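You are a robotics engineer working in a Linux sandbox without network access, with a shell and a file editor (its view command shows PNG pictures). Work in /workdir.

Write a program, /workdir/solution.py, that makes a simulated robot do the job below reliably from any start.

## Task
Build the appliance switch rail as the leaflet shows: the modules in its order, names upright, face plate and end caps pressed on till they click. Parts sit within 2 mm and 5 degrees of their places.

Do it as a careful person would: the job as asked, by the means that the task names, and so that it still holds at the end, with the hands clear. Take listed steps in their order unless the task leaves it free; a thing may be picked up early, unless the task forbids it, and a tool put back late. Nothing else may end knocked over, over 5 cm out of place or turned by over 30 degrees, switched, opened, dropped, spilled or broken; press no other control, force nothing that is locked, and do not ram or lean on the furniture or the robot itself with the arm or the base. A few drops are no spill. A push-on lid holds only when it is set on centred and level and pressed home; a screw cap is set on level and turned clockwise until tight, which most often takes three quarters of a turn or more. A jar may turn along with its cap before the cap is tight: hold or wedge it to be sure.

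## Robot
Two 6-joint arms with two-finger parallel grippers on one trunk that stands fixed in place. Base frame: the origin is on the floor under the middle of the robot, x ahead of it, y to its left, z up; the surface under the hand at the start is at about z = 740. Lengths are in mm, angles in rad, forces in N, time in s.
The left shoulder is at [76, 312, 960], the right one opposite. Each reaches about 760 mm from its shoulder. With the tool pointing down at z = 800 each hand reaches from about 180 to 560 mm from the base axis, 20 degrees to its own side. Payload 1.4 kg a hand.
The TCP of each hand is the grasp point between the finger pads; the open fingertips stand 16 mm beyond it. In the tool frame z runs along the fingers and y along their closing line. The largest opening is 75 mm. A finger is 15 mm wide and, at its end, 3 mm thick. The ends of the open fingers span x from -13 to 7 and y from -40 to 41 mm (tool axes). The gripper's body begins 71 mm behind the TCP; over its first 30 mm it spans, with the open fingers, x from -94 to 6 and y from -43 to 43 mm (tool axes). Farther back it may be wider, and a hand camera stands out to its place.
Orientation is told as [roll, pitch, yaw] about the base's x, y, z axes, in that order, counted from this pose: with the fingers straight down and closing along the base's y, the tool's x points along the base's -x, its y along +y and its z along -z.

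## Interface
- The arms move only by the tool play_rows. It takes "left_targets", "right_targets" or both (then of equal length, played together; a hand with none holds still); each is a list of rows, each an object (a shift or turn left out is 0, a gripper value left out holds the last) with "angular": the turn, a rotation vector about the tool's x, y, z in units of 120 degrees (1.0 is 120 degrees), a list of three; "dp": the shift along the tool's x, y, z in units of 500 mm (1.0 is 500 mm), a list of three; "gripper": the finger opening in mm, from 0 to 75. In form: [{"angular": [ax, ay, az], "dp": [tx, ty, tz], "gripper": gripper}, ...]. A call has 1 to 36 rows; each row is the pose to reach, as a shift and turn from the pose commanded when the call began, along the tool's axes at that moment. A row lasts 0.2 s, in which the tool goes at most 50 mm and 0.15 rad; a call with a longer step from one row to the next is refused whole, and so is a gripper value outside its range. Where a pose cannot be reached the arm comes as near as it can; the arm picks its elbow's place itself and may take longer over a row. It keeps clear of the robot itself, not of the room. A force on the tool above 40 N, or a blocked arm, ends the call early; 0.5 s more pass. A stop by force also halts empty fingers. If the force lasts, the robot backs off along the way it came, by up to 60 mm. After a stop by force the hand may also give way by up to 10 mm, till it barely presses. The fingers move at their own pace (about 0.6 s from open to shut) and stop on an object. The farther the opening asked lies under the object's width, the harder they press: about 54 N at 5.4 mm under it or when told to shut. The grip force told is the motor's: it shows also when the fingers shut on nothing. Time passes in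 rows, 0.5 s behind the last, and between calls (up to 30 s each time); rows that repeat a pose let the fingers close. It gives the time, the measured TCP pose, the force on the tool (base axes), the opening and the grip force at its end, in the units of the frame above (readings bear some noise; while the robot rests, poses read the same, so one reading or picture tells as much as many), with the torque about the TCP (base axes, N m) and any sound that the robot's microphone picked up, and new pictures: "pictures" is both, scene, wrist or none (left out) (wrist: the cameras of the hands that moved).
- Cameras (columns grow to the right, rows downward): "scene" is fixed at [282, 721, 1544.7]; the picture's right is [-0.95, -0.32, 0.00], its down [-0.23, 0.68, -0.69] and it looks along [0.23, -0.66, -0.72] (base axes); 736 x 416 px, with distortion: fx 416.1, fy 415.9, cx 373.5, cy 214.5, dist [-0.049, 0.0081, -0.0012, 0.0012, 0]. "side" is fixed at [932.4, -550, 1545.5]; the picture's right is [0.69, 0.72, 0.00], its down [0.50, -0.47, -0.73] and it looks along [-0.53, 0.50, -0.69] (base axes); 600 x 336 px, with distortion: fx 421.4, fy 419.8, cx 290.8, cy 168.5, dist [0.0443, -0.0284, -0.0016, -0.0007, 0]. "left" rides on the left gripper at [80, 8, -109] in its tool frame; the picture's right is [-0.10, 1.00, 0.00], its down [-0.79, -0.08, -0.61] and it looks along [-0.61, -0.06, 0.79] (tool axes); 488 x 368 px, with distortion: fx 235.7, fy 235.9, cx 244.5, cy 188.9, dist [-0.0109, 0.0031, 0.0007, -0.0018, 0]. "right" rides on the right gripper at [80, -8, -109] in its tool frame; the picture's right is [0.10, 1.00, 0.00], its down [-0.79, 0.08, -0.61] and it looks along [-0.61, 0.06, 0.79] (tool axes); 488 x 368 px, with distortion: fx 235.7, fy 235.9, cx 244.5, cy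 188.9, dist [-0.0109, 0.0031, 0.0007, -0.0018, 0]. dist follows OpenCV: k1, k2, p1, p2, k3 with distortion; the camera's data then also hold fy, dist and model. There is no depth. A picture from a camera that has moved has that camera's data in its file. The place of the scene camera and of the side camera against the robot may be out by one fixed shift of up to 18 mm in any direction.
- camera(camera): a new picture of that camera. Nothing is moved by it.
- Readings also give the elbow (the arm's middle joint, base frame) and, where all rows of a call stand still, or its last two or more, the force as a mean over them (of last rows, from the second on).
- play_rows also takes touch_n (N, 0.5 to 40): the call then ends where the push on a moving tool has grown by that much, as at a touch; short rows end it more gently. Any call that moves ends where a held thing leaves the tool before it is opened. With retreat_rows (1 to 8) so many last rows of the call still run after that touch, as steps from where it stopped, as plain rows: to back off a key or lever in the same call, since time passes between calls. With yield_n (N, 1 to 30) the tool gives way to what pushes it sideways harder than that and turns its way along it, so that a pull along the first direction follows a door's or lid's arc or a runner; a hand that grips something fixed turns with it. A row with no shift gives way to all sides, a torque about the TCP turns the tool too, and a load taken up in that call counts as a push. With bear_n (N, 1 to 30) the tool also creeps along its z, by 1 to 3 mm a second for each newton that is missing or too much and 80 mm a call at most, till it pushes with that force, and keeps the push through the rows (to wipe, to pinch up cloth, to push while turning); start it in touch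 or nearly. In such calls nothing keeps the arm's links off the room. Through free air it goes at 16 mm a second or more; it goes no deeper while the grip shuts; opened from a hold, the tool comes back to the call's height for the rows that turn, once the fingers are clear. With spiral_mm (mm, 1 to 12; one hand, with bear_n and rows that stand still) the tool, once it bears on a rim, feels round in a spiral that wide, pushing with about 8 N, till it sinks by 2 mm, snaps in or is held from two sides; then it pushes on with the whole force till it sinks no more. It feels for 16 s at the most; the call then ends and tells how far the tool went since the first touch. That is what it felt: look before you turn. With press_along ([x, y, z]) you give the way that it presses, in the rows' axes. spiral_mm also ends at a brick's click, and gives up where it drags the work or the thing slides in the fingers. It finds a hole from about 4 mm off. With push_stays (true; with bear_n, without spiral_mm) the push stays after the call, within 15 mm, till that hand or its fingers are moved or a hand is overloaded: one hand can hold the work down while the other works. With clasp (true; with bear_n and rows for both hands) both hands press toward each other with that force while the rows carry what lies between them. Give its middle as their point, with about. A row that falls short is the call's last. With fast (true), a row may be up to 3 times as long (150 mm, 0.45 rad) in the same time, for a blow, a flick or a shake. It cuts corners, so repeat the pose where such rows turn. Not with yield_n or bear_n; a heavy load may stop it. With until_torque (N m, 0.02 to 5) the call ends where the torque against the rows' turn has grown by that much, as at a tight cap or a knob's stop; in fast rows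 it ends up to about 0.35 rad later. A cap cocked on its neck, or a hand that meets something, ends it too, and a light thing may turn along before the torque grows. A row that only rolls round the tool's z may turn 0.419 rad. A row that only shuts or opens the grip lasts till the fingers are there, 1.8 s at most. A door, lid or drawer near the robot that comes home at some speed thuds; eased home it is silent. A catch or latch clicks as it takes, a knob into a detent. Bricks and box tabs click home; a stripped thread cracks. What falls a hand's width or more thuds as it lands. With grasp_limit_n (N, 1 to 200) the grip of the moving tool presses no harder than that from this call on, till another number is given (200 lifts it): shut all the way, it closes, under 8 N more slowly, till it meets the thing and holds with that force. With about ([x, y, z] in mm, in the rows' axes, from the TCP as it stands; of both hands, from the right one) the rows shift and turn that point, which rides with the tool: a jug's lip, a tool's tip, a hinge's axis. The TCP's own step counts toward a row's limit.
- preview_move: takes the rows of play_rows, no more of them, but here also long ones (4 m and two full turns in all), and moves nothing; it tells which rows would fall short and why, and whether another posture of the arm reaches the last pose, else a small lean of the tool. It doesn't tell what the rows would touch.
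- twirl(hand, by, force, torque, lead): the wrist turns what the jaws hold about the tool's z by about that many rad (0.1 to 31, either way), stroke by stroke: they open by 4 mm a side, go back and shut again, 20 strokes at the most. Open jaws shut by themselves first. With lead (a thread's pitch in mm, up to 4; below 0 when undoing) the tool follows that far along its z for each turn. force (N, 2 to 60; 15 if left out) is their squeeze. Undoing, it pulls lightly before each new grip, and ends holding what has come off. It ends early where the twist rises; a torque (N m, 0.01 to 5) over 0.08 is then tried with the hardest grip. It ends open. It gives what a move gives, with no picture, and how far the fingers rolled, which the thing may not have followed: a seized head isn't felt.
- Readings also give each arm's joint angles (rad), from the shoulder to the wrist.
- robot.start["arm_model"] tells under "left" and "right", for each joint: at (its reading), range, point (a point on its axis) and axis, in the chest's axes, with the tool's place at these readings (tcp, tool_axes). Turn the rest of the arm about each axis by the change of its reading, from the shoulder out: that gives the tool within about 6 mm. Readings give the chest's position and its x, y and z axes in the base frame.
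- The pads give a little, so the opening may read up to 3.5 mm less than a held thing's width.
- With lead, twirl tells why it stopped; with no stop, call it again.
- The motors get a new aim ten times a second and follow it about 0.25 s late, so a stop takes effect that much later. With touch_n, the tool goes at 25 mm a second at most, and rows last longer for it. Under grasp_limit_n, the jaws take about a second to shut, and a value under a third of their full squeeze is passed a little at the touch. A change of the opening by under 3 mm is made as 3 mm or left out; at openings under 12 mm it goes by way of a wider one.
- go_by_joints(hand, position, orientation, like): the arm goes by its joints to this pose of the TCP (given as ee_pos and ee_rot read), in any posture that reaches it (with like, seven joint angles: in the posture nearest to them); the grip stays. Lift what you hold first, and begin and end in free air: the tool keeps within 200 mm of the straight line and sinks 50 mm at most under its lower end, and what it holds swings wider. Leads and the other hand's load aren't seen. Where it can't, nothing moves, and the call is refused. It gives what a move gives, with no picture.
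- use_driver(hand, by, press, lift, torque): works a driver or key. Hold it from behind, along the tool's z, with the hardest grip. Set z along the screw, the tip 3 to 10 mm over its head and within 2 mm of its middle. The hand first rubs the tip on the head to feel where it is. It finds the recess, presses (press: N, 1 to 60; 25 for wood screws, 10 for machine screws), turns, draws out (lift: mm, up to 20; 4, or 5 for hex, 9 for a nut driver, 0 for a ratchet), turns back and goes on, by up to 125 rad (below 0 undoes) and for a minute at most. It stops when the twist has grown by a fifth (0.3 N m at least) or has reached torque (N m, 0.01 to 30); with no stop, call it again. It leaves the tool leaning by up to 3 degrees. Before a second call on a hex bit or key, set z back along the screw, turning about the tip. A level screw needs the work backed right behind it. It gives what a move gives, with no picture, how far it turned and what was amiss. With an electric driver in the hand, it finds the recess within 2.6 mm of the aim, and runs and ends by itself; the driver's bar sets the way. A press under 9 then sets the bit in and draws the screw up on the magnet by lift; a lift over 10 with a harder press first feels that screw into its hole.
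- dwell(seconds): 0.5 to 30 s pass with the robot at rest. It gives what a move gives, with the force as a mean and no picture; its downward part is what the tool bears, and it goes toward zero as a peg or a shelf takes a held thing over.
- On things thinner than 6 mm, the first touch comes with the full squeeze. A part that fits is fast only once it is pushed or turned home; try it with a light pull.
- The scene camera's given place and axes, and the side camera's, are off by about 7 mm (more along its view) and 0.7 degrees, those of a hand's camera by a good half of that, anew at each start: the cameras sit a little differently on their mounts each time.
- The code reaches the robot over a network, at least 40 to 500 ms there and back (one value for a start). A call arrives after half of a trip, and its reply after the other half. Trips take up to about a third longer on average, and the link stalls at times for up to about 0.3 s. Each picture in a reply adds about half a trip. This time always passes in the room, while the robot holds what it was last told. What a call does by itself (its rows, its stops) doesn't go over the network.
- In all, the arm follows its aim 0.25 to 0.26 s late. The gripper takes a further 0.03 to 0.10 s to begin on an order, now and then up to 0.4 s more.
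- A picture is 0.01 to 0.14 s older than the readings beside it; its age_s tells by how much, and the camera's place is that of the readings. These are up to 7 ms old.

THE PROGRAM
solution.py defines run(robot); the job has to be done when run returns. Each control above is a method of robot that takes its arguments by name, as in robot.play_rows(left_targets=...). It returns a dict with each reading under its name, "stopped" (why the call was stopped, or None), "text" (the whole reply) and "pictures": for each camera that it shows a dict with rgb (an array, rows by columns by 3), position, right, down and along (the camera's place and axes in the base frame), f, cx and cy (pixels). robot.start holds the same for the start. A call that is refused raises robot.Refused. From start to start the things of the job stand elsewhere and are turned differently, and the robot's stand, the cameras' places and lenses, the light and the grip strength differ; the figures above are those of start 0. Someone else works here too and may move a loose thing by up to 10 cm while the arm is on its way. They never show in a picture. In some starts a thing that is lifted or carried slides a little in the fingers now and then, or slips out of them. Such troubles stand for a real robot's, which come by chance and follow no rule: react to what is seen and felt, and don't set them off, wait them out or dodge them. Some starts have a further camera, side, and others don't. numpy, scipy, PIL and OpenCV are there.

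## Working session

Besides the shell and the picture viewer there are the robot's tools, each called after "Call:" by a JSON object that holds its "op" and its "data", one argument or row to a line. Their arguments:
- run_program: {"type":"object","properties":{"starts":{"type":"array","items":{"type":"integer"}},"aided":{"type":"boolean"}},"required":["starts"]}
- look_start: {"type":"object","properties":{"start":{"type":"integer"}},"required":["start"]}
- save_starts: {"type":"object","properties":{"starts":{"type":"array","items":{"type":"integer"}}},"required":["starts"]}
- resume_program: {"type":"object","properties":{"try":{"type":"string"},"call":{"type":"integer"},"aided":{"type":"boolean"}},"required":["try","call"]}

Start 0 reads:
time_s: 0.0
left_ee_pos: [250.6, 483.2, 976.0]
left_ee_rot: [0.012, 0.004, 0.004]
left_ft_force: [-0.2, 0.0, 0.6]
left_ft_torque: [0.01, -0.02, 0.02]
left_grip_width: 75.0
left_gripper_force: 0.0
left_joint angles: [-0.658, 0.093, 0.0, 1.745, 1.3, 1.581, -0.654]
left_elbow: [95.0, 326.9, 1222.9]
right_ee_pos: [273.9, -445.2, 1014.5]
right_ee_rot: [-0.012, 0.002, -0.004]
right_ft_force: [0.7, -0.2, 0.3]
right_ft_torque: [-0.02, -0.04, 0.0]
right_grip_width: 75.0
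right_gripper_force: 0.1
right_joint angles: [-0.506, 0.094, 0.0, 1.59, 1.454, 1.581, -0.503]
right_elbow: [99.0, -322.0, 1223.0]
chest position: [-0.1, 0.0, 959.9]
chest axes: [[1.0, 0.0, 0.0], [0.0, 1.0, 0.0], [0.0, 0.0, 1.0]]
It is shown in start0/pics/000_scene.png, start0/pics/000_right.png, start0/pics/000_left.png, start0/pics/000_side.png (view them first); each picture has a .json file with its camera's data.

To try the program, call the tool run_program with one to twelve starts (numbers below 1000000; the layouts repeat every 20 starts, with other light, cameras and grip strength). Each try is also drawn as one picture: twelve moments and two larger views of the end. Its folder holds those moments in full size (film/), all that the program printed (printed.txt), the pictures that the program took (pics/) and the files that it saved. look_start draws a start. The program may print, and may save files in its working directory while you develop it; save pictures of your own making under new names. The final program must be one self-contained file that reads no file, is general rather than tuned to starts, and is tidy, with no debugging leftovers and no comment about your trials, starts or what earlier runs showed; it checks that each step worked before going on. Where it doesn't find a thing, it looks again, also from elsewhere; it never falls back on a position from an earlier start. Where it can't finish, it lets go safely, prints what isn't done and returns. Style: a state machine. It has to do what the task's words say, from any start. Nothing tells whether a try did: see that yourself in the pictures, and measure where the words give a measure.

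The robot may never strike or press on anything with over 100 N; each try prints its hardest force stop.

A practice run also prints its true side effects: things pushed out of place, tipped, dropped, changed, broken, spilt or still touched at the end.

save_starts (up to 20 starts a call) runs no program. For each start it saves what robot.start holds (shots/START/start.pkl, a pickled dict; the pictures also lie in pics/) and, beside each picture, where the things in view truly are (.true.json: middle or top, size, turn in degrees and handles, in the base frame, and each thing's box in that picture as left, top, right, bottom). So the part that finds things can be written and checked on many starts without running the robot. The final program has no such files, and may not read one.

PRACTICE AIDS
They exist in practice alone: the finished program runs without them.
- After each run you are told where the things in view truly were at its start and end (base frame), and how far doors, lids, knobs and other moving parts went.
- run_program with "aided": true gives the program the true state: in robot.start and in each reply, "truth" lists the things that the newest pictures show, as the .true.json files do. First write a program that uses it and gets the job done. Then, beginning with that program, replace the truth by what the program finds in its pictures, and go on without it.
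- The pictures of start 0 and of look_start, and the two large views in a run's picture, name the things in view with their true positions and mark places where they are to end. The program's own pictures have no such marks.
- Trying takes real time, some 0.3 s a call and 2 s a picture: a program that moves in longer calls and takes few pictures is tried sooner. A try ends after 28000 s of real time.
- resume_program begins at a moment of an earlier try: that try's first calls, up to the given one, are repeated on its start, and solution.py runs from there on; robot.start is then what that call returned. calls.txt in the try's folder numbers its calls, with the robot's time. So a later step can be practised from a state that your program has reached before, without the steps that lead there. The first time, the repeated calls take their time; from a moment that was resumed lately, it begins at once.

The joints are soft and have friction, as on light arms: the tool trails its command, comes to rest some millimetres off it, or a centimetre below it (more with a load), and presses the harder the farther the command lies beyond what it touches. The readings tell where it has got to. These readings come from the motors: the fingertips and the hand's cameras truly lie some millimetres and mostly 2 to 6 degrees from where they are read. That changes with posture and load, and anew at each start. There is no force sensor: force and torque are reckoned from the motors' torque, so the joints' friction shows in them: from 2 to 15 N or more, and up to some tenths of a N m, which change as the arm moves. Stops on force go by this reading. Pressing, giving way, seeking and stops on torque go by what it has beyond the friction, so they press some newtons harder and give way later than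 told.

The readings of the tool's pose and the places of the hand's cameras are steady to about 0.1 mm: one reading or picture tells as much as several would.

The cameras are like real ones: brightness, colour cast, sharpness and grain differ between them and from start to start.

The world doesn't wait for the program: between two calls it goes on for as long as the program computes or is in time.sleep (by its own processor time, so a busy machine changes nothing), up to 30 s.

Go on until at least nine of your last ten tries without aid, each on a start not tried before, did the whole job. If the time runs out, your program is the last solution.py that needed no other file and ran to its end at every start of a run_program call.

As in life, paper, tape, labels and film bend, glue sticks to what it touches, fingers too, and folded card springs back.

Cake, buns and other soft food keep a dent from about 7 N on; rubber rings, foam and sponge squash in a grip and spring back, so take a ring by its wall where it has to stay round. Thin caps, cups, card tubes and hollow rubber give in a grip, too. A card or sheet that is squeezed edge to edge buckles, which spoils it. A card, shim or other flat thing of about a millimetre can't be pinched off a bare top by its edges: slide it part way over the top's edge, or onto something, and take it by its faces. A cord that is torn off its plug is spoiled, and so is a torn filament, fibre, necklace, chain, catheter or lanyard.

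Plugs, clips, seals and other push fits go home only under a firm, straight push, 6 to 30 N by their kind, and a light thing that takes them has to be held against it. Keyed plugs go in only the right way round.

```bash
cd /workdir; ls -laR . | head -50; cat start0/pics/*.json; nproc; free -g; python3 -c "import cv2, scipy, numpy; print(cv2.__version__, scipy.__version__, numpy.__version__)"
```

```text
.:
total 16
drwxr-xr-x  4 agent agent 4096 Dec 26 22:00 .
drwxr-xr-x 22 root  root  4096 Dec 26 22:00 ..
drwxr-xr-x  2 agent agent 4096 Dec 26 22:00 pics
drwxr-xr-x  3 agent agent 4096 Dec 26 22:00 start0

./pics:
total 8
drwxr-xr-x 2 agent agent 4096 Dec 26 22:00 .
drwxr-xr-x 4 agent agent 4096 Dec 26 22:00 ..

./start0:
total 12
drwxr-xr-x 3 agent agent 4096 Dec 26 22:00 .
drwxr-xr-x 4 agent agent 4096 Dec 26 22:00 ..
drwxr-xr-x 2 agent agent 4096 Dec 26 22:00 pics

./start0/pics:
total 1268
drwxr-xr-x 2 agent agent   4096 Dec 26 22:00 .
drwxr-xr-x 3 agent agent   4096 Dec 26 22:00 ..
-rw-r--r-- 1 agent agent    276 Jan  1  1970 000_left.json
-rw-r--r-- 1 agent agent 225490 Jan  1  1970 000_left.png
-rw-r--r-- 1 agent agent    274 Jan  1  1970 000_right.json
-rw-r--r-- 1 agent agent 253353 Jan  1  1970 000_right.png
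-rw-r--r-- 1 agent agent    275 Jan  1  1970 000_scene.json
-rw-r--r-- 1 agent agent 484717 Jan  1  1970 000_scene.png
-rw-r--r-- 1 agent agent    276 Jan  1  1970 000_side.json
-rw-r--r-- 1 agent agent 302872 Jan  1  1970 000_side.png
{"position": [171.0, 488.5, 1085.1], "right": [0.0956, 0.9954, 0.0115], "down": [0.7885, -0.0827, 0.6095], "along": [0.6076, -0.0493, -0.7927], "f": 235.7, "cx": 244.5, "cy": 188.9, "fy": 235.9, "dist": [-0.0109, 0.0031, 0.0007, -0.0018, 0], "model": "radial", "age_s": 0.046}{"position": [193.8, -450.8, 1124.5], "right": [-0.0925, 0.9956, -0.012], "down": [0.7881, 0.0806, 0.6102], "along": [0.6085, 0.047, -0.7921], "f": 235.7, "cx": 244.5, "cy": 188.9, "fy": 235.9, "dist": [-0.0109, 0.0031, 0.0007, -0.0018, 0], "model": "radial", "age_s": 0.02}{"position": [282.0, 721.0, 1544.7], "right": [-0.9459, -0.3245, 0.0], "down": [-0.2335, 0.6806, -0.6945], "along": [0.2254, -0.6569, -0.7195], "f": 416.1, "cx": 373.5, "cy": 214.5, "fy": 415.9, "dist": [-0.049, 0.0081, -0.0012, 0.0012, 0], "model": "radial", "age_s": 0.027}{"position": [932.4, -550.0, 1545.5], "right": [0.6891, 0.7247, 0.0], "down": [0.4982, -0.4738, -0.7262], "along": [-0.5262, 0.5004, -0.6875], "f": 421.4, "cx": 290.8, "cy": 168.5, "fy": 419.8, "dist": [0.0443, -0.0284, -0.0016, -0.0007, 0], "model": "radial", "age_s": 0.026}2
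               total        used        free      shared  buff/cache   available
Mem:               3           0           3           0           0           3
Swap:              0           0           0
4.12.0 1.16.1 2.3.5
```

View /workdir/start0/pics/000_scene.png

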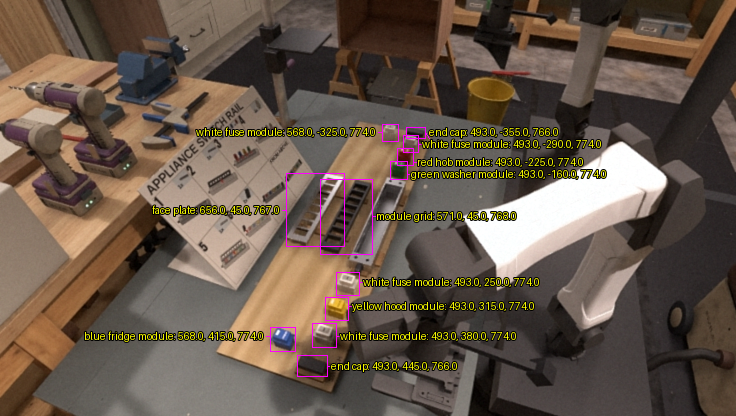

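View /workdir/start0/pics/000_right.png

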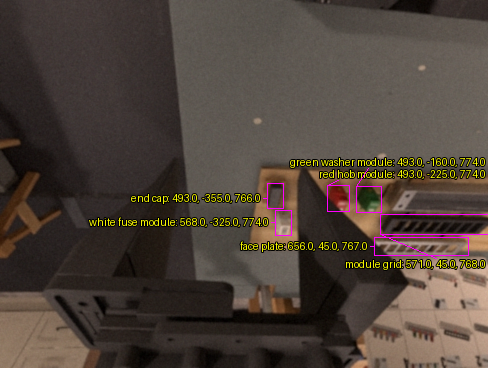

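View /workdir/start0/pics/000_left.png

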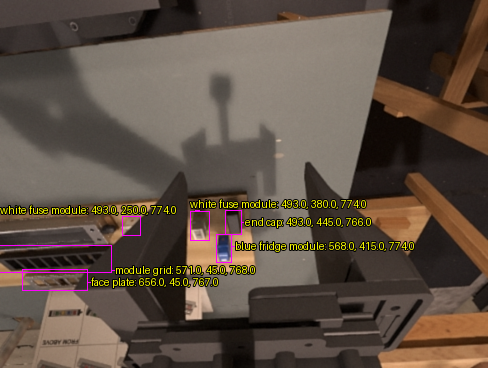

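View /workdir/start0/pics/000_side.png

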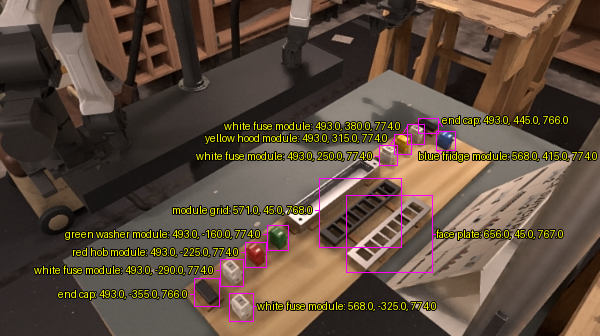

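Call:
{"op": "save_starts", "data": {
  "starts": [0,1,2,3,4,5,6,7,8,9,10,11,12,13,14,15,16,17,18,19]
}}

```text
shots/0: start.pkl, pics/000_scene.true.json, pics/000_right.true.json, pics/000_left.true.json, pics/000_side.true.json
shots/1: start.pkl, pics/000_scene.true.json, pics/000_right.true.json, pics/000_left.true.json, pics/000_side.true.json
shots/2: start.pkl, pics/000_scene.true.json, pics/000_right.true.json, pics/000_left.true.json, pics/000_side.true.json
shots/3: start.pkl, pics/000_scene.true.json, pics/000_right.true.json, pics/000_left.true.json, pics/000_side.true.json
shots/4: start.pkl, pics/000_scene.true.json, pics/000_right.true.json, pics/000_left.true.json, pics/000_side.true.json
shots/5: start.pkl, pics/000_scene.true.json, pics/000_right.true.json, pics/000_left.true.json, pics/000_side.true.json
shots/6: start.pkl, pics/000_scene.true.json, pics/000_right.true.json, pics/000_left.true.json, pics/000_side.true.json
shots/7: start.pkl, pics/000_scene.true.json, pics/000_right.true.json, pics/000_left.true.json, pics/000_side.true.json
shots/8: start.pkl, pics/000_scene.true.json, pics/000_right.true.json, pics/000_left.true.json, pics/000_side.true.json
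shots/9: start.pkl, pics/000_scene.true.json, pics/000_right.true.json, pics/000_left.true.json, pics/000_side.true.json
shots/10: start.pkl, pics/000_scene.true.json, pics/000_right.true.json, pics/000_left.true.json, pics/000_side.true.json
shots/11: start.pkl, pics/000_scene.true.json, pics/000_right.true.json, pics/000_left.true.json, pics/000_side.true.json
shots/12: start.pkl, pics/000_scene.true.json, pics/000_right.true.json, pics/000_left.true.json, pics/000_side.true.json
shots/13: start.pkl, pics/000_scene.true.json, pics/000_right.true.json, pics/000_left.true.json, pics/000_side.true.json
shots/14: start.pkl, pics/000_scene.true.json, pics/000_right.true.json, pics/000_left.true.json, pics/000_side.true.json
shots/15: start.pkl, pics/000_scene.true.json, pics/000_right.true.json, pics/000_left.true.json, pics/000_side.true.json
shots/16: start.pkl, pics/000_scene.true.json, pics/000_right.true.json, pics/000_left.true.json, pics/000_side.true.json
shots/17: start.pkl, pics/000_scene.true.json, pics/000_right.true.json, pics/000_left.true.json, pics/000_side.true.json
shots/18: start.pkl, pics/000_scene.true.json, pics/000_right.true.json, pics/000_left.true.json, pics/000_side.true.json
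shots/19: start.pkl, pics/000_scene.true.json, pics/000_right.true.json, pics/000_left.true.json, pics/000_side.true.json
```

```bash
cd /workdir; ls shots/0 shots/0/pics; cat shots/0/pics/000_scene.true.json; echo; python3 -c "
import pickle
d=pickle.load(open('shots/0/start.pkl','rb'))
for k,v in d.items():
    if k=='pictures':
        for c,p in v.items(): print(c,{a:(b if a!='rgb' else b.shape) for a,b in p.items()})
    else: print(k,v)
"
```

```text
shots/0:
pics
start.pkl

shots/0/pics:
000_left.json
000_left.png
000_left.true.json
000_right.json
000_right.png
000_right.true.json
000_scene.json
000_scene.png
000_scene.true.json
000_side.json
000_side.png
000_side.true.json
{"time_s": 0.0, "things": [{"name": "module grid", "centre": [571.0, 45.0, 768.0], "size": [250.0, 47.0, 16.0], "yaw": -90.0, "tilt": 0, "foot_top_z": [760.0, 776.0], "box": [320, 179, 372, 254]}, {"name": "red hob module", "centre": [493.0, -225.0, 774.0], "size": [26.0, 42.0, 44.0], "yaw": -90.0, "tilt": 0, "foot_top_z": [752.0, 796.0], "box": [397, 148, 413, 165]}, {"name": "white fuse module", "centre": [493.0, 250.0, 774.0], "size": [26.0, 42.0, 44.0], "yaw": -90.0, "tilt": 0, "foot_top_z": [752.0, 796.0], "box": [336, 272, 359, 295]}, {"name": "blue fridge module", "centre": [568.0, 415.0, 774.0], "size": [26.0, 42.0, 44.0], "yaw": -90.0, "tilt": 0, "foot_top_z": [752.0, 796.0], "box": [270, 327, 295, 351]}, {"name": "white fuse module", "centre": [493.0, 380.0, 774.0], "size": [26.0, 42.0, 44.0], "yaw": -90.0, "tilt": 0, "foot_top_z": [752.0, 796.0], "box": [312, 323, 336, 347]}, {"name": "yellow hood module", "centre": [493.0, 315.0, 774.0], "size": [26.0, 42.0, 44.0], "yaw": -90.0, "tilt": 0, "foot_top_z": [752.0, 796.0], "box": [325, 297, 348, 320]}, {"name": "white fuse module", "centre":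 [568.0, -325.0, 774.0], "size": [26.0, 42.0, 44.0], "yaw": -90.0, "tilt": 0, "foot_top_z": [752.0, 796.0], "box": [382, 124, 398, 141]}, {"name": "green washer module", "centre": [493.0, -160.0, 774.0], "size": [26.0, 42.0, 44.0], "yaw": -90.0, "tilt": 0, "foot_top_z": [752.0, 796.0], "box": [390, 161, 407, 179]}, {"name": "white fuse module", "centre": [493.0, -290.0, 774.0], "size": [26.0, 42.0, 44.0], "yaw": -90.0, "tilt": 0, "foot_top_z": [752.0, 796.0], "box": [403, 135, 418, 152]}, {"name": "face plate", "centre": [656.0, 45.0, 767.0], "size": [250.0, 54.0, 14.0], "yaw": -90.0, "tilt": 0, "foot_top_z": [760.0, 774.0], "box": [286, 173, 344, 246]}, {"name": "end cap", "centre": [493.0, 445.0, 766.0], "size": [24.0, 54.0, 25.0], "yaw": -90.0, "tilt": 0, "foot_top_z": [754.0, 779.0], "box": [297, 355, 327, 376]}, {"name": "end cap", "centre": [493.0, -355.0, 766.0], "size": [24.0, 54.0, 25.0], "yaw": -90.0, "tilt": 0, "foot_top_z": [754.0, 779.0], "box": [406, 127, 425, 138]}]}
stopped None
text time_s: 0.0
left_ee_pos: [250.6, 483.2, 976.0]
left_ee_rot: [0.012, 0.004, 0.004]
left_ft_force: [-0.2, 0.0, 0.6]
left_ft_torque: [0.01, -0.02, 0.02]
left_grip_width: 75.0
left_gripper_force: 0.0
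left_joint angles: [-0.658, 0.093, 0.0, 1.745, 1.3, 1.581, -0.654]
left_elbow: [95.0, 326.9, 1222.9]
right_ee_pos: [273.9, -445.2, 1014.5]
right_ee_rot: [-0.012, 0.002, -0.004]
right_ft_force: [0.7, -0.2, 0.3]
right_ft_torque: [-0.02, -0.04, 0.0]
right_grip_width: 75.0
right_gripper_force: 0.1
right_joint angles: [-0.506, 0.094, 0.0, 1.59, 1.454, 1.581, -0.503]
right_elbow: [99.0, -322.0, 1223.0]
chest position: [-0.1, 0.0, 959.9]
chest axes: [[1.0, 0.0, 0.0], [0.0, 1.0, 0.0], [0.0, 0.0, 1.0]]
time_s 0.0
left_ee_pos [250.6, 483.2, 976.0]
left_ee_rot [0.012, 0.004, 0.004]
left_ft_force [-0.2, 0.0, 0.6]
left_ft_torque [0.01, -0.02, 0.02]
left_grip_width 75.0
left_gripper_force 0.0
left_joint angles [-0.658, 0.093, 0.0, 1.745, 1.3, 1.581, -0.654]
left_elbow [95.0, 326.9, 1222.9]
right_ee_pos [273.9, -445.2, 1014.5]
right_ee_rot [-0.012, 0.002, -0.004]
right_ft_force [0.7, -0.2, 0.3]
right_ft_torque [-0.02, -0.04, 0.0]
right_grip_width 75.0
right_gripper_force 0.1
right_joint angles [-0.506, 0.094, 0.0, 1.59, 1.454, 1.581, -0.503]
right_elbow [99.0, -322.0, 1223.0]
chest position [-0.1, 0.0, 959.9]
chest axes [[1.0, 0.0, 0.0], [0.0, 1.0, 0.0], [0.0, 0.0, 1.0]]
scene {'position': array([ 282. ,  721. , 1544.7]), 'right': array([-0.9459, -0.3245,  0.    ]), 'down': array([-0.2335,  0.6806, -0.6945]), 'along': array([ 0.2254, -0.6569, -0.7195]), 'f': 416.1, 'cx': 373.5, 'cy': 214.5, 'fy': 415.9, 'dist': array([-0.049 ,  0.0081, -0.0012,  0.0012,  0.    ]), 'model': 'radial', 'age_s': 0.027, 'rgb': (416, 736, 3)}
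right {'position': array([ 193.8, -450.8, 1124.5]), 'right': array([-0.0925,  0.9956, -0.012 ]), 'down': array([0.7881, 0.0806, 0.6102]), 'along': array([ 0.6085,  0.047 , -0.7921]), 'f': 235.7, 'cx': 244.5, 'cy': 188.9, 'fy': 235.9, 'dist': array([-0.0109,  0.0031,  0.0007, -0.0018,  0.    ]), 'model': 'radial', 'age_s': 0.02, 'rgb': (368, 488, 3)}
left {'position': array([ 171. ,  488.5, 1085.1]), 'right': array([0.0956, 0.9954, 0.0115]), 'down': array([ 0.7885, -0.0827,  0.6095]), 'along': array([ 0.6076, -0.0493, -0.7927]), 'f': 235.7, 'cx': 244.5, 'cy': 188.9, 'fy': 235.9, 'dist': array([-0.0109,  0.0031,  0.0007, -0.0018,  0.    ]), 'model': 'radial', 'age_s': 0.046, 'rgb': (368, 488, 3)}
side {'position': array([ 932.4, -550. , 1545.5]), 'right': array([0.6891, 0.7247, 0.    ]), 'down': array([ 0.4982, -0.4738, -0.7262]), 'along': array([-0.5262,  0.5004, -0.6875]), 'f': 421.4, 'cx': 290.8, 'cy': 168.5, 'fy': 419.8, 'dist': array([ 0.0443, -0.0284, -0.0016, -0.0007,  0.    ]), 'model': 'radial', 'age_s': 0.026, 'rgb': (336, 600, 3)}
arm_model {'left': {'at': [-0.65729, 0.09268, 0.0, 1.74463, 1.29957, 1.58197, -0.65397], 'range': [[-2.58309, 3.01942], [-1.53589, 2.05949], [0.0, 0.0], [0.03491, 3.05433], [-1.53589, 1.53589], [0.03491, 3.10669], [-2.05949, 2.05949]], 'point': [[60.0, 300.0, -40.9], [75.8, 312.2, 0.0], [75.8, 312.2, 0.0], [95.2, 327.1, 262.9], [294.8, 481.2, 256.2], [326.3, 505.5, 182.4], [295.0, 481.8, 146.9]], 'axis': [[0.0, 0.0, -1.0], [-0.611, 0.7917, 0.0], [0.0, 0.0, 0.0], [-0.611, 0.7917, 0.0], [-0.611, 0.7917, 0.0], [0.7916, 0.611, 0.0047], [0.003, -0.0117, 0.9999]], 'slides': [False, False, False, False, False, False, False], 'tcp': [250.6, 483.2, 16.1], 'tool_axes': [[-1.0, -0.0033, 0.003], [-0.0033, 0.9999, 0.0117], [-0.003, 0.0117, -0.9999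]]}, 'right': {'at': [-0.50667, 0.09425, 0.0, 1.58965, 1.45368, 1.58197, -0.50335], 'range': [[-2.58309, 3.01942], [-1.53589, 2.05949], [0.0, 0.0], [0.03491, 3.05433], [-1.53589, 1.53589], [0.03491, 3.10669], [-2.05949, 2.05949]], 'point': [[60.0, -300.0, -40.9], [77.5, -309.7, 0.0], [77.5, -309.7, 0.0], [99.2, -321.7, 262.8], [318.0, -443.2, 294.8], [352.8, -462.5, 221.0], [318.2, -443.7, 185.5]], 'axis': [[0.0, 0.0, 1.0], [0.4852, 0.8744, 0.0], [0.0, 0.0, 0.0], [0.4852, 0.8744, 0.0], [0.4852, 0.8744, 0.0], [-0.8744, 0.4852, -0.0041], [-0.0019, -0.0118, -0.9999]], 'slides': [False, False, False, False, False, False, False], 'tcp': [274.0, -445.1, 54.6], 'tool_axes': [[-1.0, 0.0034, 0.0018], [0.0034, 0.9999, -0.0118], [-0.0019, -0.0118, -0.9999]]}}
```

```bash
cd /workdir; cat > summ.py <<'E'
import pickle,json,glob
for s in range(20):
    d=pickle.load(open(f'shots/{s}/start.pkl','rb'))
    print('---',s,[k for k in d if k in('scene','side','left','right')],d['left_ee_pos'],d['right_ee_pos'],d['chest position'], d['scene']['position'], d['scene']['f'], d['scene']['rgb'].shape, d['left']['f'],d['left']['rgb'].shape)
    th={}
    for f in glob.glob(f'shots/{s}/pics/*.true.json'):
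        for t in json.load(open(f))['things']:
            th[(t['name'],tuple(t['centre']))]=t
    for k,t in sorted(th.items(),key=lambda kv:kv[1]['centre'][1]):
        print('  ',t['name'][:12].ljust(12),t['centre'],t['yaw'],t['size'] if s in(1,2,3) or 'module grid' in t['name'] else '', {a:b for a,b in t.items() if a not in('name','centre','yaw','size','tilt','foot_top_z','box')} or '')
E
python3 summ.py; ls shots/1/pics
```

```text
000_left.json
000_left.png
000_left.true.json
000_right.json
000_right.png
000_right.true.json
000_scene.json
000_scene.png
000_scene.true.json
000_side.json
000_side.png
000_side.true.jsonTraceback (most recent call last):
  File "/workdir/summ.py", line 4, in <module>
    print('---',s,[k for k in d if k in('scene','side','left','right')],d['left_ee_pos'],d['right_ee_pos'],d['chest position'], d['scene']['position'], d['scene']['f'], d['scene']['rgb'].shape, d['left']['f'],d['left']['rgb'].shape)
                                                                                                                                ~^^^^^^^^^
KeyError: 'scene'
```

```bash
cd /workdir; python3 -c "
import pickle
d=pickle.load(open('shots/0/start.pkl','rb'))
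print(list(d))
"; sed -i "s/d\['scene'\]/d['pictures']['scene']/g; s/d\['left'\]/d['pictures']['left']/g; s/\[k for k in d if/[k for k in d['pictures'] if/" summ.py; python3 summ.py
```

```text
['stopped', 'text', 'time_s', 'left_ee_pos', 'left_ee_rot', 'left_ft_force', 'left_ft_torque', 'left_grip_width', 'left_gripper_force', 'left_joint angles', 'left_elbow', 'right_ee_pos', 'right_ee_rot', 'right_ft_force', 'right_ft_torque', 'right_grip_width', 'right_gripper_force', 'right_joint angles', 'right_elbow', 'chest position', 'chest axes', 'pictures', 'arm_model']
--- 0 ['scene', 'right', 'left', 'side'] [250.6, 483.2, 976.0] [273.9, -445.2, 1014.5] [-0.1, 0.0, 959.9] [ 282.   721.  1544.7] 416.1 (416, 736, 3) 235.7 (368, 488, 3)
   end cap      [493.0, -355.0, 766.0] -90.0  
   white fuse m [568.0, -325.0, 774.0] -90.0  
   white fuse m [493.0, -290.0, 774.0] -90.0  
   red hob modu [493.0, -225.0, 774.0] -90.0  
   green washer [493.0, -160.0, 774.0] -90.0  
   module grid  [571.0, 45.0, 768.0] -90.0 [250.0, 47.0, 16.0] 
   face plate   [656.0, 45.0, 767.0] -90.0  
   white fuse m [493.0, 250.0, 774.0] -90.0  
   yellow hood  [493.0, 315.0, 774.0] -90.0  
   white fuse m [493.0, 380.0, 774.0] -90.0  
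   blue fridge  [568.0, 415.0, 774.0] -90.0  
   end cap      [493.0, 445.0, 766.0] -90.0  
--- 1 ['scene', 'right', 'left', 'side'] [303.0, 140.7, 977.2] [312.6, -108.3, 977.4] [0.2, 0.0, 960.0] [1021.2    3.8 1616. ] 508.2 (416, 736, 3) 235.7 (368, 488, 3)
   end cap      [493.0, -355.0, 766.0] -90.0 [24.0, 54.0, 25.0] 
   white fuse m [568.0, -325.0, 774.0] -90.0 [26.0, 42.0, 44.0] 
   white fuse m [493.0, -290.0, 774.0] -90.0 [26.0, 42.0, 44.0] 
   red hob modu [493.0, -225.0, 774.0] -90.0 [26.0, 42.0, 44.0] 
   green washer [493.0, -160.0, 774.0] -90.0 [26.0, 42.0, 44.0] 
   module grid  [571.0, 45.0, 768.0] -90.0 [250.0, 47.0, 16.0] 
   face plate   [656.0, 45.0, 767.0] -90.0 [250.0, 54.0, 14.0] 
   switch kit b [568.0, 45.0, 751.0] -90.0 [860.0, 250.0, 23.0] 
   aluminium tr [484.0, 56.0, 769.0] -90.0 [321.0, 54.0, 34.0] 
   white fuse m [493.0, 250.0, 774.0] -90.0 [26.0, 42.0, 44.0] 
   yellow hood  [493.0, 315.0, 774.0] -90.0 [26.0, 42.0, 44.0] 
   white fuse m [493.0, 380.0, 774.0] -90.0 [26.0, 42.0, 44.0] 
   blue fridge  [568.0, 415.0, 774.0] -90.0 [26.0, 42.0, 44.0] 
   end cap      [493.0, 445.0, 766.0] -90.0 [24.0, 54.0, 25.0] 
--- 2 ['scene', 'right', 'left', 'side'] [303.9, 134.9, 977.7] [274.0, -445.8, 1013.2] [-0.1, -0.0, 959.9] [ 287.6 -532.3 1679.2] 407.8 (416, 736, 3) 235.7 (368, 488, 3)
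   end cap      [493.0, -355.0, 766.0] -90.0 [24.0, 54.0, 25.0] 
   white fuse m [568.0, -325.0, 774.0] -90.0 [26.0, 42.0, 44.0] 
   white fuse m [493.0, -290.0, 774.0] -90.0 [26.0, 42.0, 44.0] 
   red hob modu [493.0, -225.0, 774.0] -90.0 [26.0, 42.0, 44.0] 
   green washer [493.0, -160.0, 774.0] -90.0 [26.0, 42.0, 44.0] 
   module grid  [571.0, 45.0, 768.0] -90.0 [250.0, 47.0, 16.0] 
   face plate   [656.0, 45.0, 767.0] -90.0 [250.0, 54.0, 14.0] 
   switch kit b [568.0, 45.0, 751.0] -90.0 [860.0, 250.0, 23.0] 
   aluminium tr [484.0, 56.0, 769.0] -90.0 [321.0, 54.0, 34.0] 
   white fuse m [493.0, 250.0, 774.0] -90.0 [26.0, 42.0, 44.0] 
   yellow hood  [493.0, 315.0, 774.0] -90.0 [26.0, 42.0, 44.0] 
   white fuse m [493.0, 380.0, 774.0] -90.0 [26.0, 42.0, 44.0] 
   blue fridge  [568.0, 415.0, 774.0] -90.0 [26.0, 42.0, 44.0] 
   end cap      [493.0, 445.0, 766.0] -90.0 [24.0, 54.0, 25.0] 
--- 3 ['scene', 'right', 'left', 'side'] [300.0, 143.8, 977.5] [274.4, -445.0, 974.4] [0.1, -0.1, 959.9] [1124.8  331.9 1545.8] 501.2 (416, 736, 3) 235.7 (368, 488, 3)
   end cap      [493.0, -355.0, 766.0] -90.0 [24.0, 54.0, 25.0] 
   white fuse m [568.0, -325.0, 774.0] -90.0 [26.0, 42.0, 44.0] 
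   white fuse m [493.0, -290.0, 774.0] -90.0 [26.0, 42.0, 44.0] 
   red hob modu [493.0, -225.0, 774.0] -90.0 [26.0, 42.0, 44.0] 
   green washer [493.0, -160.0, 774.0] -90.0 [26.0, 42.0, 44.0] 
   module grid  [571.0, 45.0, 768.0] -90.0 [250.0, 47.0, 16.0] 
   face plate   [656.0, 45.0, 767.0] -90.0 [250.0, 54.0, 14.0] 
   switch kit b [568.0, 45.0, 751.0] -90.0 [860.0, 250.0, 23.0] 
   aluminium tr [484.0, 56.0, 769.0] -90.0 [321.0, 54.0, 34.0] 
   white fuse m [493.0, 250.0, 774.0] -90.0 [26.0, 42.0, 44.0] 
   yellow hood  [493.0, 315.0, 774.0] -90.0 [26.0, 42.0, 44.0] 
   white fuse m [493.0, 380.0, 774.0] -90.0 [26.0, 42.0, 44.0] 
   blue fridge  [568.0, 415.0, 774.0] -90.0 [26.0, 42.0, 44.0] 
   end cap      [493.0, 445.0, 766.0] -90.0 [24.0, 54.0, 25.0] 
--- 4 ['scene', 'right', 'left', 'side'] [333.4, 215.3, 998.4] [315.9, -110.8, 977.4] [0.1, 0.2, 959.9] [1028.3   15.2 1626.1] 484.2 (416, 736, 3) 235.7 (368, 488, 3)
   end cap      [493.0, -355.0, 766.0] -90.0  
   white fuse m [568.0, -325.0, 774.0] -90.0  
   white fuse m [493.0, -290.0, 774.0] -90.0  
   red hob modu [493.0, -225.0, 774.0] -90.0  
   green washer [493.0, -160.0, 774.0] -90.0  
   module grid  [571.0, 45.0, 768.0] -90.0 [250.0, 47.0, 16.0] 
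   face plate   [656.0, 45.0, 767.0] -90.0  
   switch kit b [568.0, 45.0, 751.0] -90.0  
   aluminium tr [484.0, 56.0, 769.0] -90.0  
   white fuse m [493.0, 250.0, 774.0] -90.0  
   yellow hood  [493.0, 315.0, 774.0] -90.0  
   white fuse m [493.0, 380.0, 774.0] -90.0  
   blue fridge  [568.0, 415.0, 774.0] -90.0  
   end cap      [493.0, 445.0, 766.0] -90.0  
--- 5 ['scene', 'right', 'left', 'side'] [249.4, 479.0, 974.8] [274.8, -445.2, 975.9] [0.1, -0.3, 960.0] [ 302.  -688.5 1558.4] 435.6 (416, 736, 3) 235.7 (368, 488, 3)
   end cap      [493.0, -355.0, 766.0] -90.0  
   white fuse m [568.0, -325.0, 774.0] -90.0  
   white fuse m [493.0, -290.0, 774.0] -90.0  
   red hob modu [493.0, -225.0, 774.0] -90.0  
   green washer [493.0, -160.0, 774.0] -90.0  
   module grid  [571.0, 45.0, 768.0] -90.0 [250.0, 47.0, 16.0] 
   face plate   [656.0, 45.0, 767.0] -90.0  
   white fuse m [493.0, 250.0, 774.0] -90.0  
   yellow hood  [493.0, 315.0, 774.0] -90.0  
   white fuse m [493.0, 380.0, 774.0] -90.0  
   blue fridge  [568.0, 415.0, 774.0] -90.0  
   end cap      [493.0, 445.0, 766.0] -90.0  
--- 6 ['scene', 'right', 'left', 'side'] [335.2, 206.1, 977.3] [311.4, -120.7, 978.0] [-0.0, 0.0, 960.2] [ 926.   527.5 1524.1] 449.0 (416, 736, 3) 235.7 (368, 488, 3)
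   end cap      [493.0, -355.0, 766.0] -90.0  
   white fuse m [568.0, -325.0, 774.0] -90.0  
   white fuse m [493.0, -290.0, 774.0] -90.0  
   red hob modu [493.0, -225.0, 774.0] -90.0  
   green washer [493.0, -160.0, 774.0] -90.0  
   module grid  [571.0, 45.0, 768.0] -90.0 [250.0, 47.0, 16.0] 
   face plate   [656.0, 45.0, 767.0] -90.0  
   switch kit b [568.0, 45.0, 751.0] -90.0  
   aluminium tr [484.0, 56.0, 769.0] -90.0  
   white fuse m [493.0, 250.0, 774.0] -90.0  
   yellow hood  [493.0, 315.0, 774.0] -90.0  
   white fuse m [493.0, 380.0, 774.0] -90.0  
   blue fridge  [568.0, 415.0, 774.0] -90.0  
   end cap      [493.0, 445.0, 766.0] -90.0  
--- 7 ['scene', 'right', 'left', 'side'] [299.9, 145.4, 977.8] [309.0, -122.7, 977.3] [-0.1, 0.1, 960.1] [ 289.   718.5 1447.5] 395.4 (416, 736, 3) 235.7 (368, 488, 3)
   end cap      [493.0, -355.0, 766.0] -90.0  
   white fuse m [568.0, -325.0, 774.0] -90.0  
   white fuse m [493.0, -290.0, 774.0] -90.0  
   red hob modu [493.0, -225.0, 774.0] -90.0  
   green washer [493.0, -160.0, 774.0] -90.0  
   module grid  [571.0, 45.0, 768.0] -90.0 [250.0, 47.0, 16.0] 
   face plate   [656.0, 45.0, 767.0] -90.0  
   switch kit b [568.0, 45.0, 751.0] -90.0  
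   aluminium tr [484.0, 56.0, 769.0] -90.0  
   white fuse m [493.0, 250.0, 774.0] -90.0  
   yellow hood  [493.0, 315.0, 774.0] -90.0  
   white fuse m [493.0, 380.0, 774.0] -90.0  
   blue fridge  [568.0, 415.0, 774.0] -90.0  
   end cap      [493.0, 445.0, 766.0] -90.0  
--- 8 ['scene', 'right', 'left', 'side'] [301.1, 141.0, 977.7] [307.0, -130.7, 977.8] [-0.1, 0.2, 959.9] [1042.7 -257.9 1550.9] 522.5 (416, 736, 3) 235.7 (368, 488, 3)
   end cap      [493.0, -355.0, 766.0] -90.0  
   white fuse m [568.0, -325.0, 774.0] -90.0  
   white fuse m [493.0, -290.0, 774.0] -90.0  
   red hob modu [493.0, -225.0, 774.0] -90.0  
   green washer [493.0, -160.0, 774.0] -90.0  
   module grid  [571.0, 45.0, 768.0] -90.0 [250.0, 47.0, 16.0] 
   face plate   [656.0, 45.0, 767.0] -90.0  
   switch kit b [568.0, 45.0, 751.0] -90.0  
   aluminium tr [484.0, 56.0, 769.0] -90.0  
   white fuse m [493.0, 250.0, 774.0] -90.0  
   yellow hood  [493.0, 315.0, 774.0] -90.0  
   white fuse m [493.0, 380.0, 774.0] -90.0  
   blue fridge  [568.0, 415.0, 774.0] -90.0  
   end cap      [493.0, 445.0, 766.0] -90.0  
--- 9 ['scene', 'right', 'left', 'side'] [296.5, 147.2, 977.6] [274.2, -444.9, 974.8] [-0.0, 0.0, 960.0] [ 650.1 -786.5 1405.1] 478.5 (416, 736, 3) 235.7 (368, 488, 3)
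   end cap      [493.0, -355.0, 766.0] -90.0  
   white fuse m [568.0, -325.0, 774.0] -90.0  
   white fuse m [493.0, -290.0, 774.0] -90.0  
   red hob modu [493.0, -225.0, 774.0] -90.0  
   green washer [493.0, -160.0, 774.0] -90.0  
   module grid  [571.0, 45.0, 768.0] -90.0 [250.0, 47.0, 16.0] 
   face plate   [656.0, 45.0, 767.0] -90.0  
   switch kit b [568.0, 45.0, 751.0] -90.0  
   aluminium tr [484.0, 56.0, 769.0] -90.0  
   white fuse m [493.0, 250.0, 774.0] -90.0  
   yellow hood  [493.0, 315.0, 774.0] -90.0  
   white fuse m [493.0, 380.0, 774.0] -90.0  
   blue fridge  [568.0, 415.0, 774.0] -90.0  
   end cap      [493.0, 445.0, 766.0] -90.0  
--- 10 ['scene', 'right', 'left', 'side'] [300.4, 143.4, 977.2] [274.2, -445.6, 1009.9] [-0.0, -0.1, 959.9] [ 716.6  570.1 1652.4] 413.1 (416, 736, 3) 235.7 (368, 488, 3)
   end cap      [493.0, -355.0, 766.0] -90.0  
   white fuse m [568.0, -325.0, 774.0] -90.0  
   white fuse m [493.0, -290.0, 774.0] -90.0  
   red hob modu [493.0, -225.0, 774.0] -90.0  
   green washer [493.0, -160.0, 774.0] -90.0  
   module grid  [571.0, 45.0, 768.0] -90.0 [250.0, 47.0, 16.0] 
   face plate   [656.0, 45.0, 767.0] -90.0  
   switch kit b [568.0, 45.0, 751.0] -90.0  
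   aluminium tr [484.0, 56.0, 769.0] -90.0  
   white fuse m [493.0, 250.0, 774.0] -90.0  
   yellow hood  [493.0, 315.0, 774.0] -90.0  
   white fuse m [493.0, 380.0, 774.0] -90.0  
   blue fridge  [568.0, 415.0, 774.0] -90.0  
   end cap      [493.0, 445.0, 766.0] -90.0  
--- 11 ['scene', 'right', 'left', 'side'] [308.3, 130.4, 977.3] [310.6, -124.7, 977.6] [-0.0, 0.0, 959.9] [1100.   251.6 1529. ] 500.5 (416, 736, 3) 235.7 (368, 488, 3)
   end cap      [493.0, -355.0, 766.0] -90.0  
   white fuse m [568.0, -325.0, 774.0] -90.0  
   white fuse m [493.0, -290.0, 774.0] -90.0  
   red hob modu [493.0, -225.0, 774.0] -90.0  
   green washer [493.0, -160.0, 774.0] -90.0  
   module grid  [571.0, 45.0, 768.0] -90.0 [250.0, 47.0, 16.0] 
   face plate   [656.0, 45.0, 767.0] -90.0  
   switch kit b [568.0, 45.0, 751.0] -90.0  
   aluminium tr [484.0, 56.0, 769.0] -90.0  
   white fuse m [493.0, 250.0, 774.0] -90.0  
   yellow hood  [493.0, 315.0, 774.0] -90.0  
   white fuse m [493.0, 380.0, 774.0] -90.0  
   blue fridge  [568.0, 415.0, 774.0] -90.0  
   end cap      [493.0, 445.0, 766.0] -90.0  
--- 12 ['scene', 'right', 'left', 'side'] [304.5, 139.7, 977.6] [316.2, -103.8, 977.5] [-0.1, -0.1, 960.0] [1061.7 -125.9 1569.6] 482.9 (416, 736, 3) 235.7 (368, 488, 3)
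   end cap      [493.0, -355.0, 766.0] -90.0  
   white fuse m [568.0, -325.0, 774.0] -90.0  
   white fuse m [493.0, -290.0, 774.0] -90.0  
   red hob modu [493.0, -225.0, 774.0] -90.0  
   green washer [493.0, -160.0, 774.0] -90.0  
   module grid  [571.0, 45.0, 768.0] -90.0 [250.0, 47.0, 16.0] 
   face plate   [656.0, 45.0, 767.0] -90.0  
   switch kit b [568.0, 45.0, 751.0] -90.0  
   aluminium tr [484.0, 56.0, 769.0] -90.0  
   white fuse m [493.0, 250.0, 774.0] -90.0  
   yellow hood  [493.0, 315.0, 774.0] -90.0  
   white fuse m [493.0, 380.0, 774.0] -90.0  
   blue fridge  [568.0, 415.0, 774.0] -90.0  
   end cap      [493.0, 445.0, 766.0] -90.0  
--- 13 ['scene', 'right', 'left', 'side'] [245.2, 476.2, 1017.4] [275.1, -446.4, 1001.5] [0.0, 0.1, 960.2] [  71.1  926.2 1779.7] 542.5 (416, 736, 3) 235.7 (368, 488, 3)
   end cap      [493.0, -355.0, 766.0] -90.0  
   white fuse m [568.0, -325.0, 774.0] -90.0  
   white fuse m [493.0, -290.0, 774.0] -90.0  
   red hob modu [493.0, -225.0, 774.0] -90.0  
   green washer [493.0, -160.0, 774.0] -90.0  
   module grid  [571.0, 45.0, 768.0] -90.0 [250.0, 47.0, 16.0] 
   face plate   [656.0, 45.0, 767.0] -90.0  
   white fuse m [493.0, 250.0, 774.0] -90.0  
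   yellow hood  [493.0, 315.0, 774.0] -90.0  
   white fuse m [493.0, 380.0, 774.0] -90.0  
   blue fridge  [568.0, 415.0, 774.0] -90.0  
   end cap      [493.0, 445.0, 766.0] -90.0  
--- 14 ['scene', 'right', 'left', 'side'] [304.1, 135.0, 977.6] [274.4, -445.6, 1011.6] [0.3, -0.0, 960.1] [-129.9  887.9 2225.5] 542.5 (416, 736, 3) 235.7 (368, 488, 3)
   end cap      [493.0, -355.0, 766.0] -90.0  
   white fuse m [568.0, -325.0, 774.0] -90.0  
   white fuse m [493.0, -290.0, 774.0] -90.0  
   red hob modu [493.0, -225.0, 774.0] -90.0  
   green washer [493.0, -160.0, 774.0] -90.0  
   module grid  [571.0, 45.0, 768.0] -90.0 [250.0, 47.0, 16.0] 
   face plate   [656.0, 45.0, 767.0] -90.0  
   switch kit b [568.0, 45.0, 751.0] -90.0  
   aluminium tr [484.0, 56.0, 769.0] -90.0  
   white fuse m [493.0, 250.0, 774.0] -90.0  
   yellow hood  [493.0, 315.0, 774.0] -90.0  
   white fuse m [493.0, 380.0, 774.0] -90.0  
   blue fridge  [568.0, 415.0, 774.0] -90.0  
   end cap      [493.0, 445.0, 766.0] -90.0  
--- 15 ['scene', 'right', 'left', 'side'] [303.3, 138.5, 977.6] [310.9, -121.1, 977.7] [-0.1, -0.1, 960.0] [ 871.7 -279.3 1645.6] 459.4 (416, 736, 3) 235.7 (368, 488, 3)
   end cap      [493.0, -355.0, 766.0] -90.0  
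   white fuse m [568.0, -325.0, 774.0] -90.0  
   white fuse m [493.0, -290.0, 774.0] -90.0  
   red hob modu [493.0, -225.0, 774.0] -90.0  
   green washer [493.0, -160.0, 774.0] -90.0  
   module grid  [571.0, 45.0, 768.0] -90.0 [250.0, 47.0, 16.0] 
   face plate   [656.0, 45.0, 767.0] -90.0  
   switch kit b [568.0, 45.0, 751.0] -90.0  
   aluminium tr [484.0, 56.0, 769.0] -90.0  
   white fuse m [493.0, 250.0, 774.0] -90.0  
   yellow hood  [493.0, 315.0, 774.0] -90.0  
   white fuse m [493.0, 380.0, 774.0] -90.0  
   blue fridge  [568.0, 415.0, 774.0] -90.0  
   end cap      [493.0, 445.0, 766.0] -90.0  
--- 16 ['scene', 'right', 'left', 'side'] [297.5, 151.5, 1012.5] [311.1, -119.2, 977.8] [-0.1, 0.0, 960.0] [ 372.1  796.3 1360.9] 414.7 (416, 736, 3) 235.7 (368, 488, 3)
   end cap      [493.0, -355.0, 766.0] -90.0  
   white fuse m [568.0, -325.0, 774.0] -90.0  
   white fuse m [493.0, -290.0, 774.0] -90.0  
   red hob modu [493.0, -225.0, 774.0] -90.0  
   green washer [493.0, -160.0, 774.0] -90.0  
   module grid  [571.0, 45.0, 768.0] -90.0 [250.0, 47.0, 16.0] 
   face plate   [656.0, 45.0, 767.0] -90.0  
   switch kit b [568.0, 45.0, 751.0] -90.0  
   aluminium tr [484.0, 56.0, 769.0] -90.0  
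   white fuse m [493.0, 250.0, 774.0] -90.0  
   yellow hood  [493.0, 315.0, 774.0] -90.0  
   white fuse m [493.0, 380.0, 774.0] -90.0  
   blue fridge  [568.0, 415.0, 774.0] -90.0  
   end cap      [493.0, 445.0, 766.0] -90.0  
--- 17 ['scene', 'right', 'left', 'side'] [304.6, 137.1, 997.5] [274.1, -445.8, 1017.6] [-0.0, -0.1, 960.2] [1151.1  275.1 1549.4] 542.5 (416, 736, 3) 235.7 (368, 488, 3)
   end cap      [493.0, -355.0, 766.0] -90.0  
   white fuse m [568.0, -325.0, 774.0] -90.0  
   white fuse m [493.0, -290.0, 774.0] -90.0  
   red hob modu [493.0, -225.0, 774.0] -90.0  
   green washer [493.0, -160.0, 774.0] -90.0  
   module grid  [571.0, 45.0, 768.0] -90.0 [250.0, 47.0, 16.0] 
   face plate   [656.0, 45.0, 767.0] -90.0  
   switch kit b [568.0, 45.0, 751.0] -90.0  
   aluminium tr [484.0, 56.0, 769.0] -90.0  
   white fuse m [493.0, 250.0, 774.0] -90.0  
   yellow hood  [493.0, 315.0, 774.0] -90.0  
   white fuse m [493.0, 380.0, 774.0] -90.0  
   blue fridge  [568.0, 415.0, 774.0] -90.0  
   end cap      [493.0, 445.0, 766.0] -90.0  
--- 18 ['scene', 'right', 'left', 'side'] [250.6, 478.4, 976.2] [315.2, -106.6, 977.6] [-0.1, -0.1, 960.2] [ 239.3 -652.  1964.9] 523.2 (416, 736, 3) 235.7 (368, 488, 3)
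   end cap      [493.0, -355.0, 766.0] -90.0  
   white fuse m [568.0, -325.0, 774.0] -90.0  
   white fuse m [493.0, -290.0, 774.0] -90.0  
   red hob modu [493.0, -225.0, 774.0] -90.0  
   green washer [493.0, -160.0, 774.0] -90.0  
   module grid  [571.0, 45.0, 768.0] -90.0 [250.0, 47.0, 16.0] 
   face plate   [656.0, 45.0, 767.0] -90.0  
   switch kit b [568.0, 45.0, 751.0] -90.0  
   aluminium tr [484.0, 56.0, 769.0] -90.0  
   white fuse m [493.0, 250.0, 774.0] -90.0  
   yellow hood  [493.0, 315.0, 774.0] -90.0  
   white fuse m [493.0, 380.0, 774.0] -90.0  
   blue fridge  [568.0, 415.0, 774.0] -90.0  
   end cap      [493.0, 445.0, 766.0] -90.0  
--- 19 ['scene', 'right', 'left', 'side'] [305.4, 132.6, 1015.7] [313.8, -116.9, 977.9] [0.0, -0.0, 960.1] [ 992.   238.3 1617.4] 475.7 (416, 736, 3) 235.7 (368, 488, 3)
   end cap      [493.0, -355.0, 766.0] -90.0  
   white fuse m [568.0, -325.0, 774.0] -90.0  
   white fuse m [493.0, -290.0, 774.0] -90.0  
   red hob modu [493.0, -225.0, 774.0] -90.0  
   green washer [493.0, -160.0, 774.0] -90.0  
   module grid  [571.0, 45.0, 768.0] -90.0 [250.0, 47.0, 16.0] 
   face plate   [656.0, 45.0, 767.0] -90.0  
   switch kit b [568.0, 45.0, 751.0] -90.0  
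   aluminium tr [484.0, 56.0, 769.0] -90.0  
   white fuse m [493.0, 250.0, 774.0] -90.0  
   yellow hood  [493.0, 315.0, 774.0] -90.0  
   white fuse m [493.0, 380.0, 774.0] -90.0  
   blue fridge  [568.0, 415.0, 774.0] -90.0  
   end cap      [493.0, 445.0, 766.0] -90.0  
```

```bash
cd /workdir; mkdir -p v; python3 -c "
import cv2,numpy as np
ims=[cv2.imread(f'shots/{s}/pics/000_scene.png') for s in range(20)]
for k in range(2):
    sub=ims[k*10:k*10+10]
    rows=[np.hstack(sub[i:i+2]) for i in range(0,10,2)]
    cv2.imwrite(f'v/scenes{k}.jpg',np.vstack(rows),[cv2.IMWRITE_JPEG_QUALITY,90])
im=cv2.imread('shots/0/pics/000_scene.png')
cv2.imwrite('v/a.png',cv2.resize(im[70:400,120:460],None,fx=4,fy=4,interpolation=cv2.INTER_CUBIC))
"
```

```text
(no output)
```

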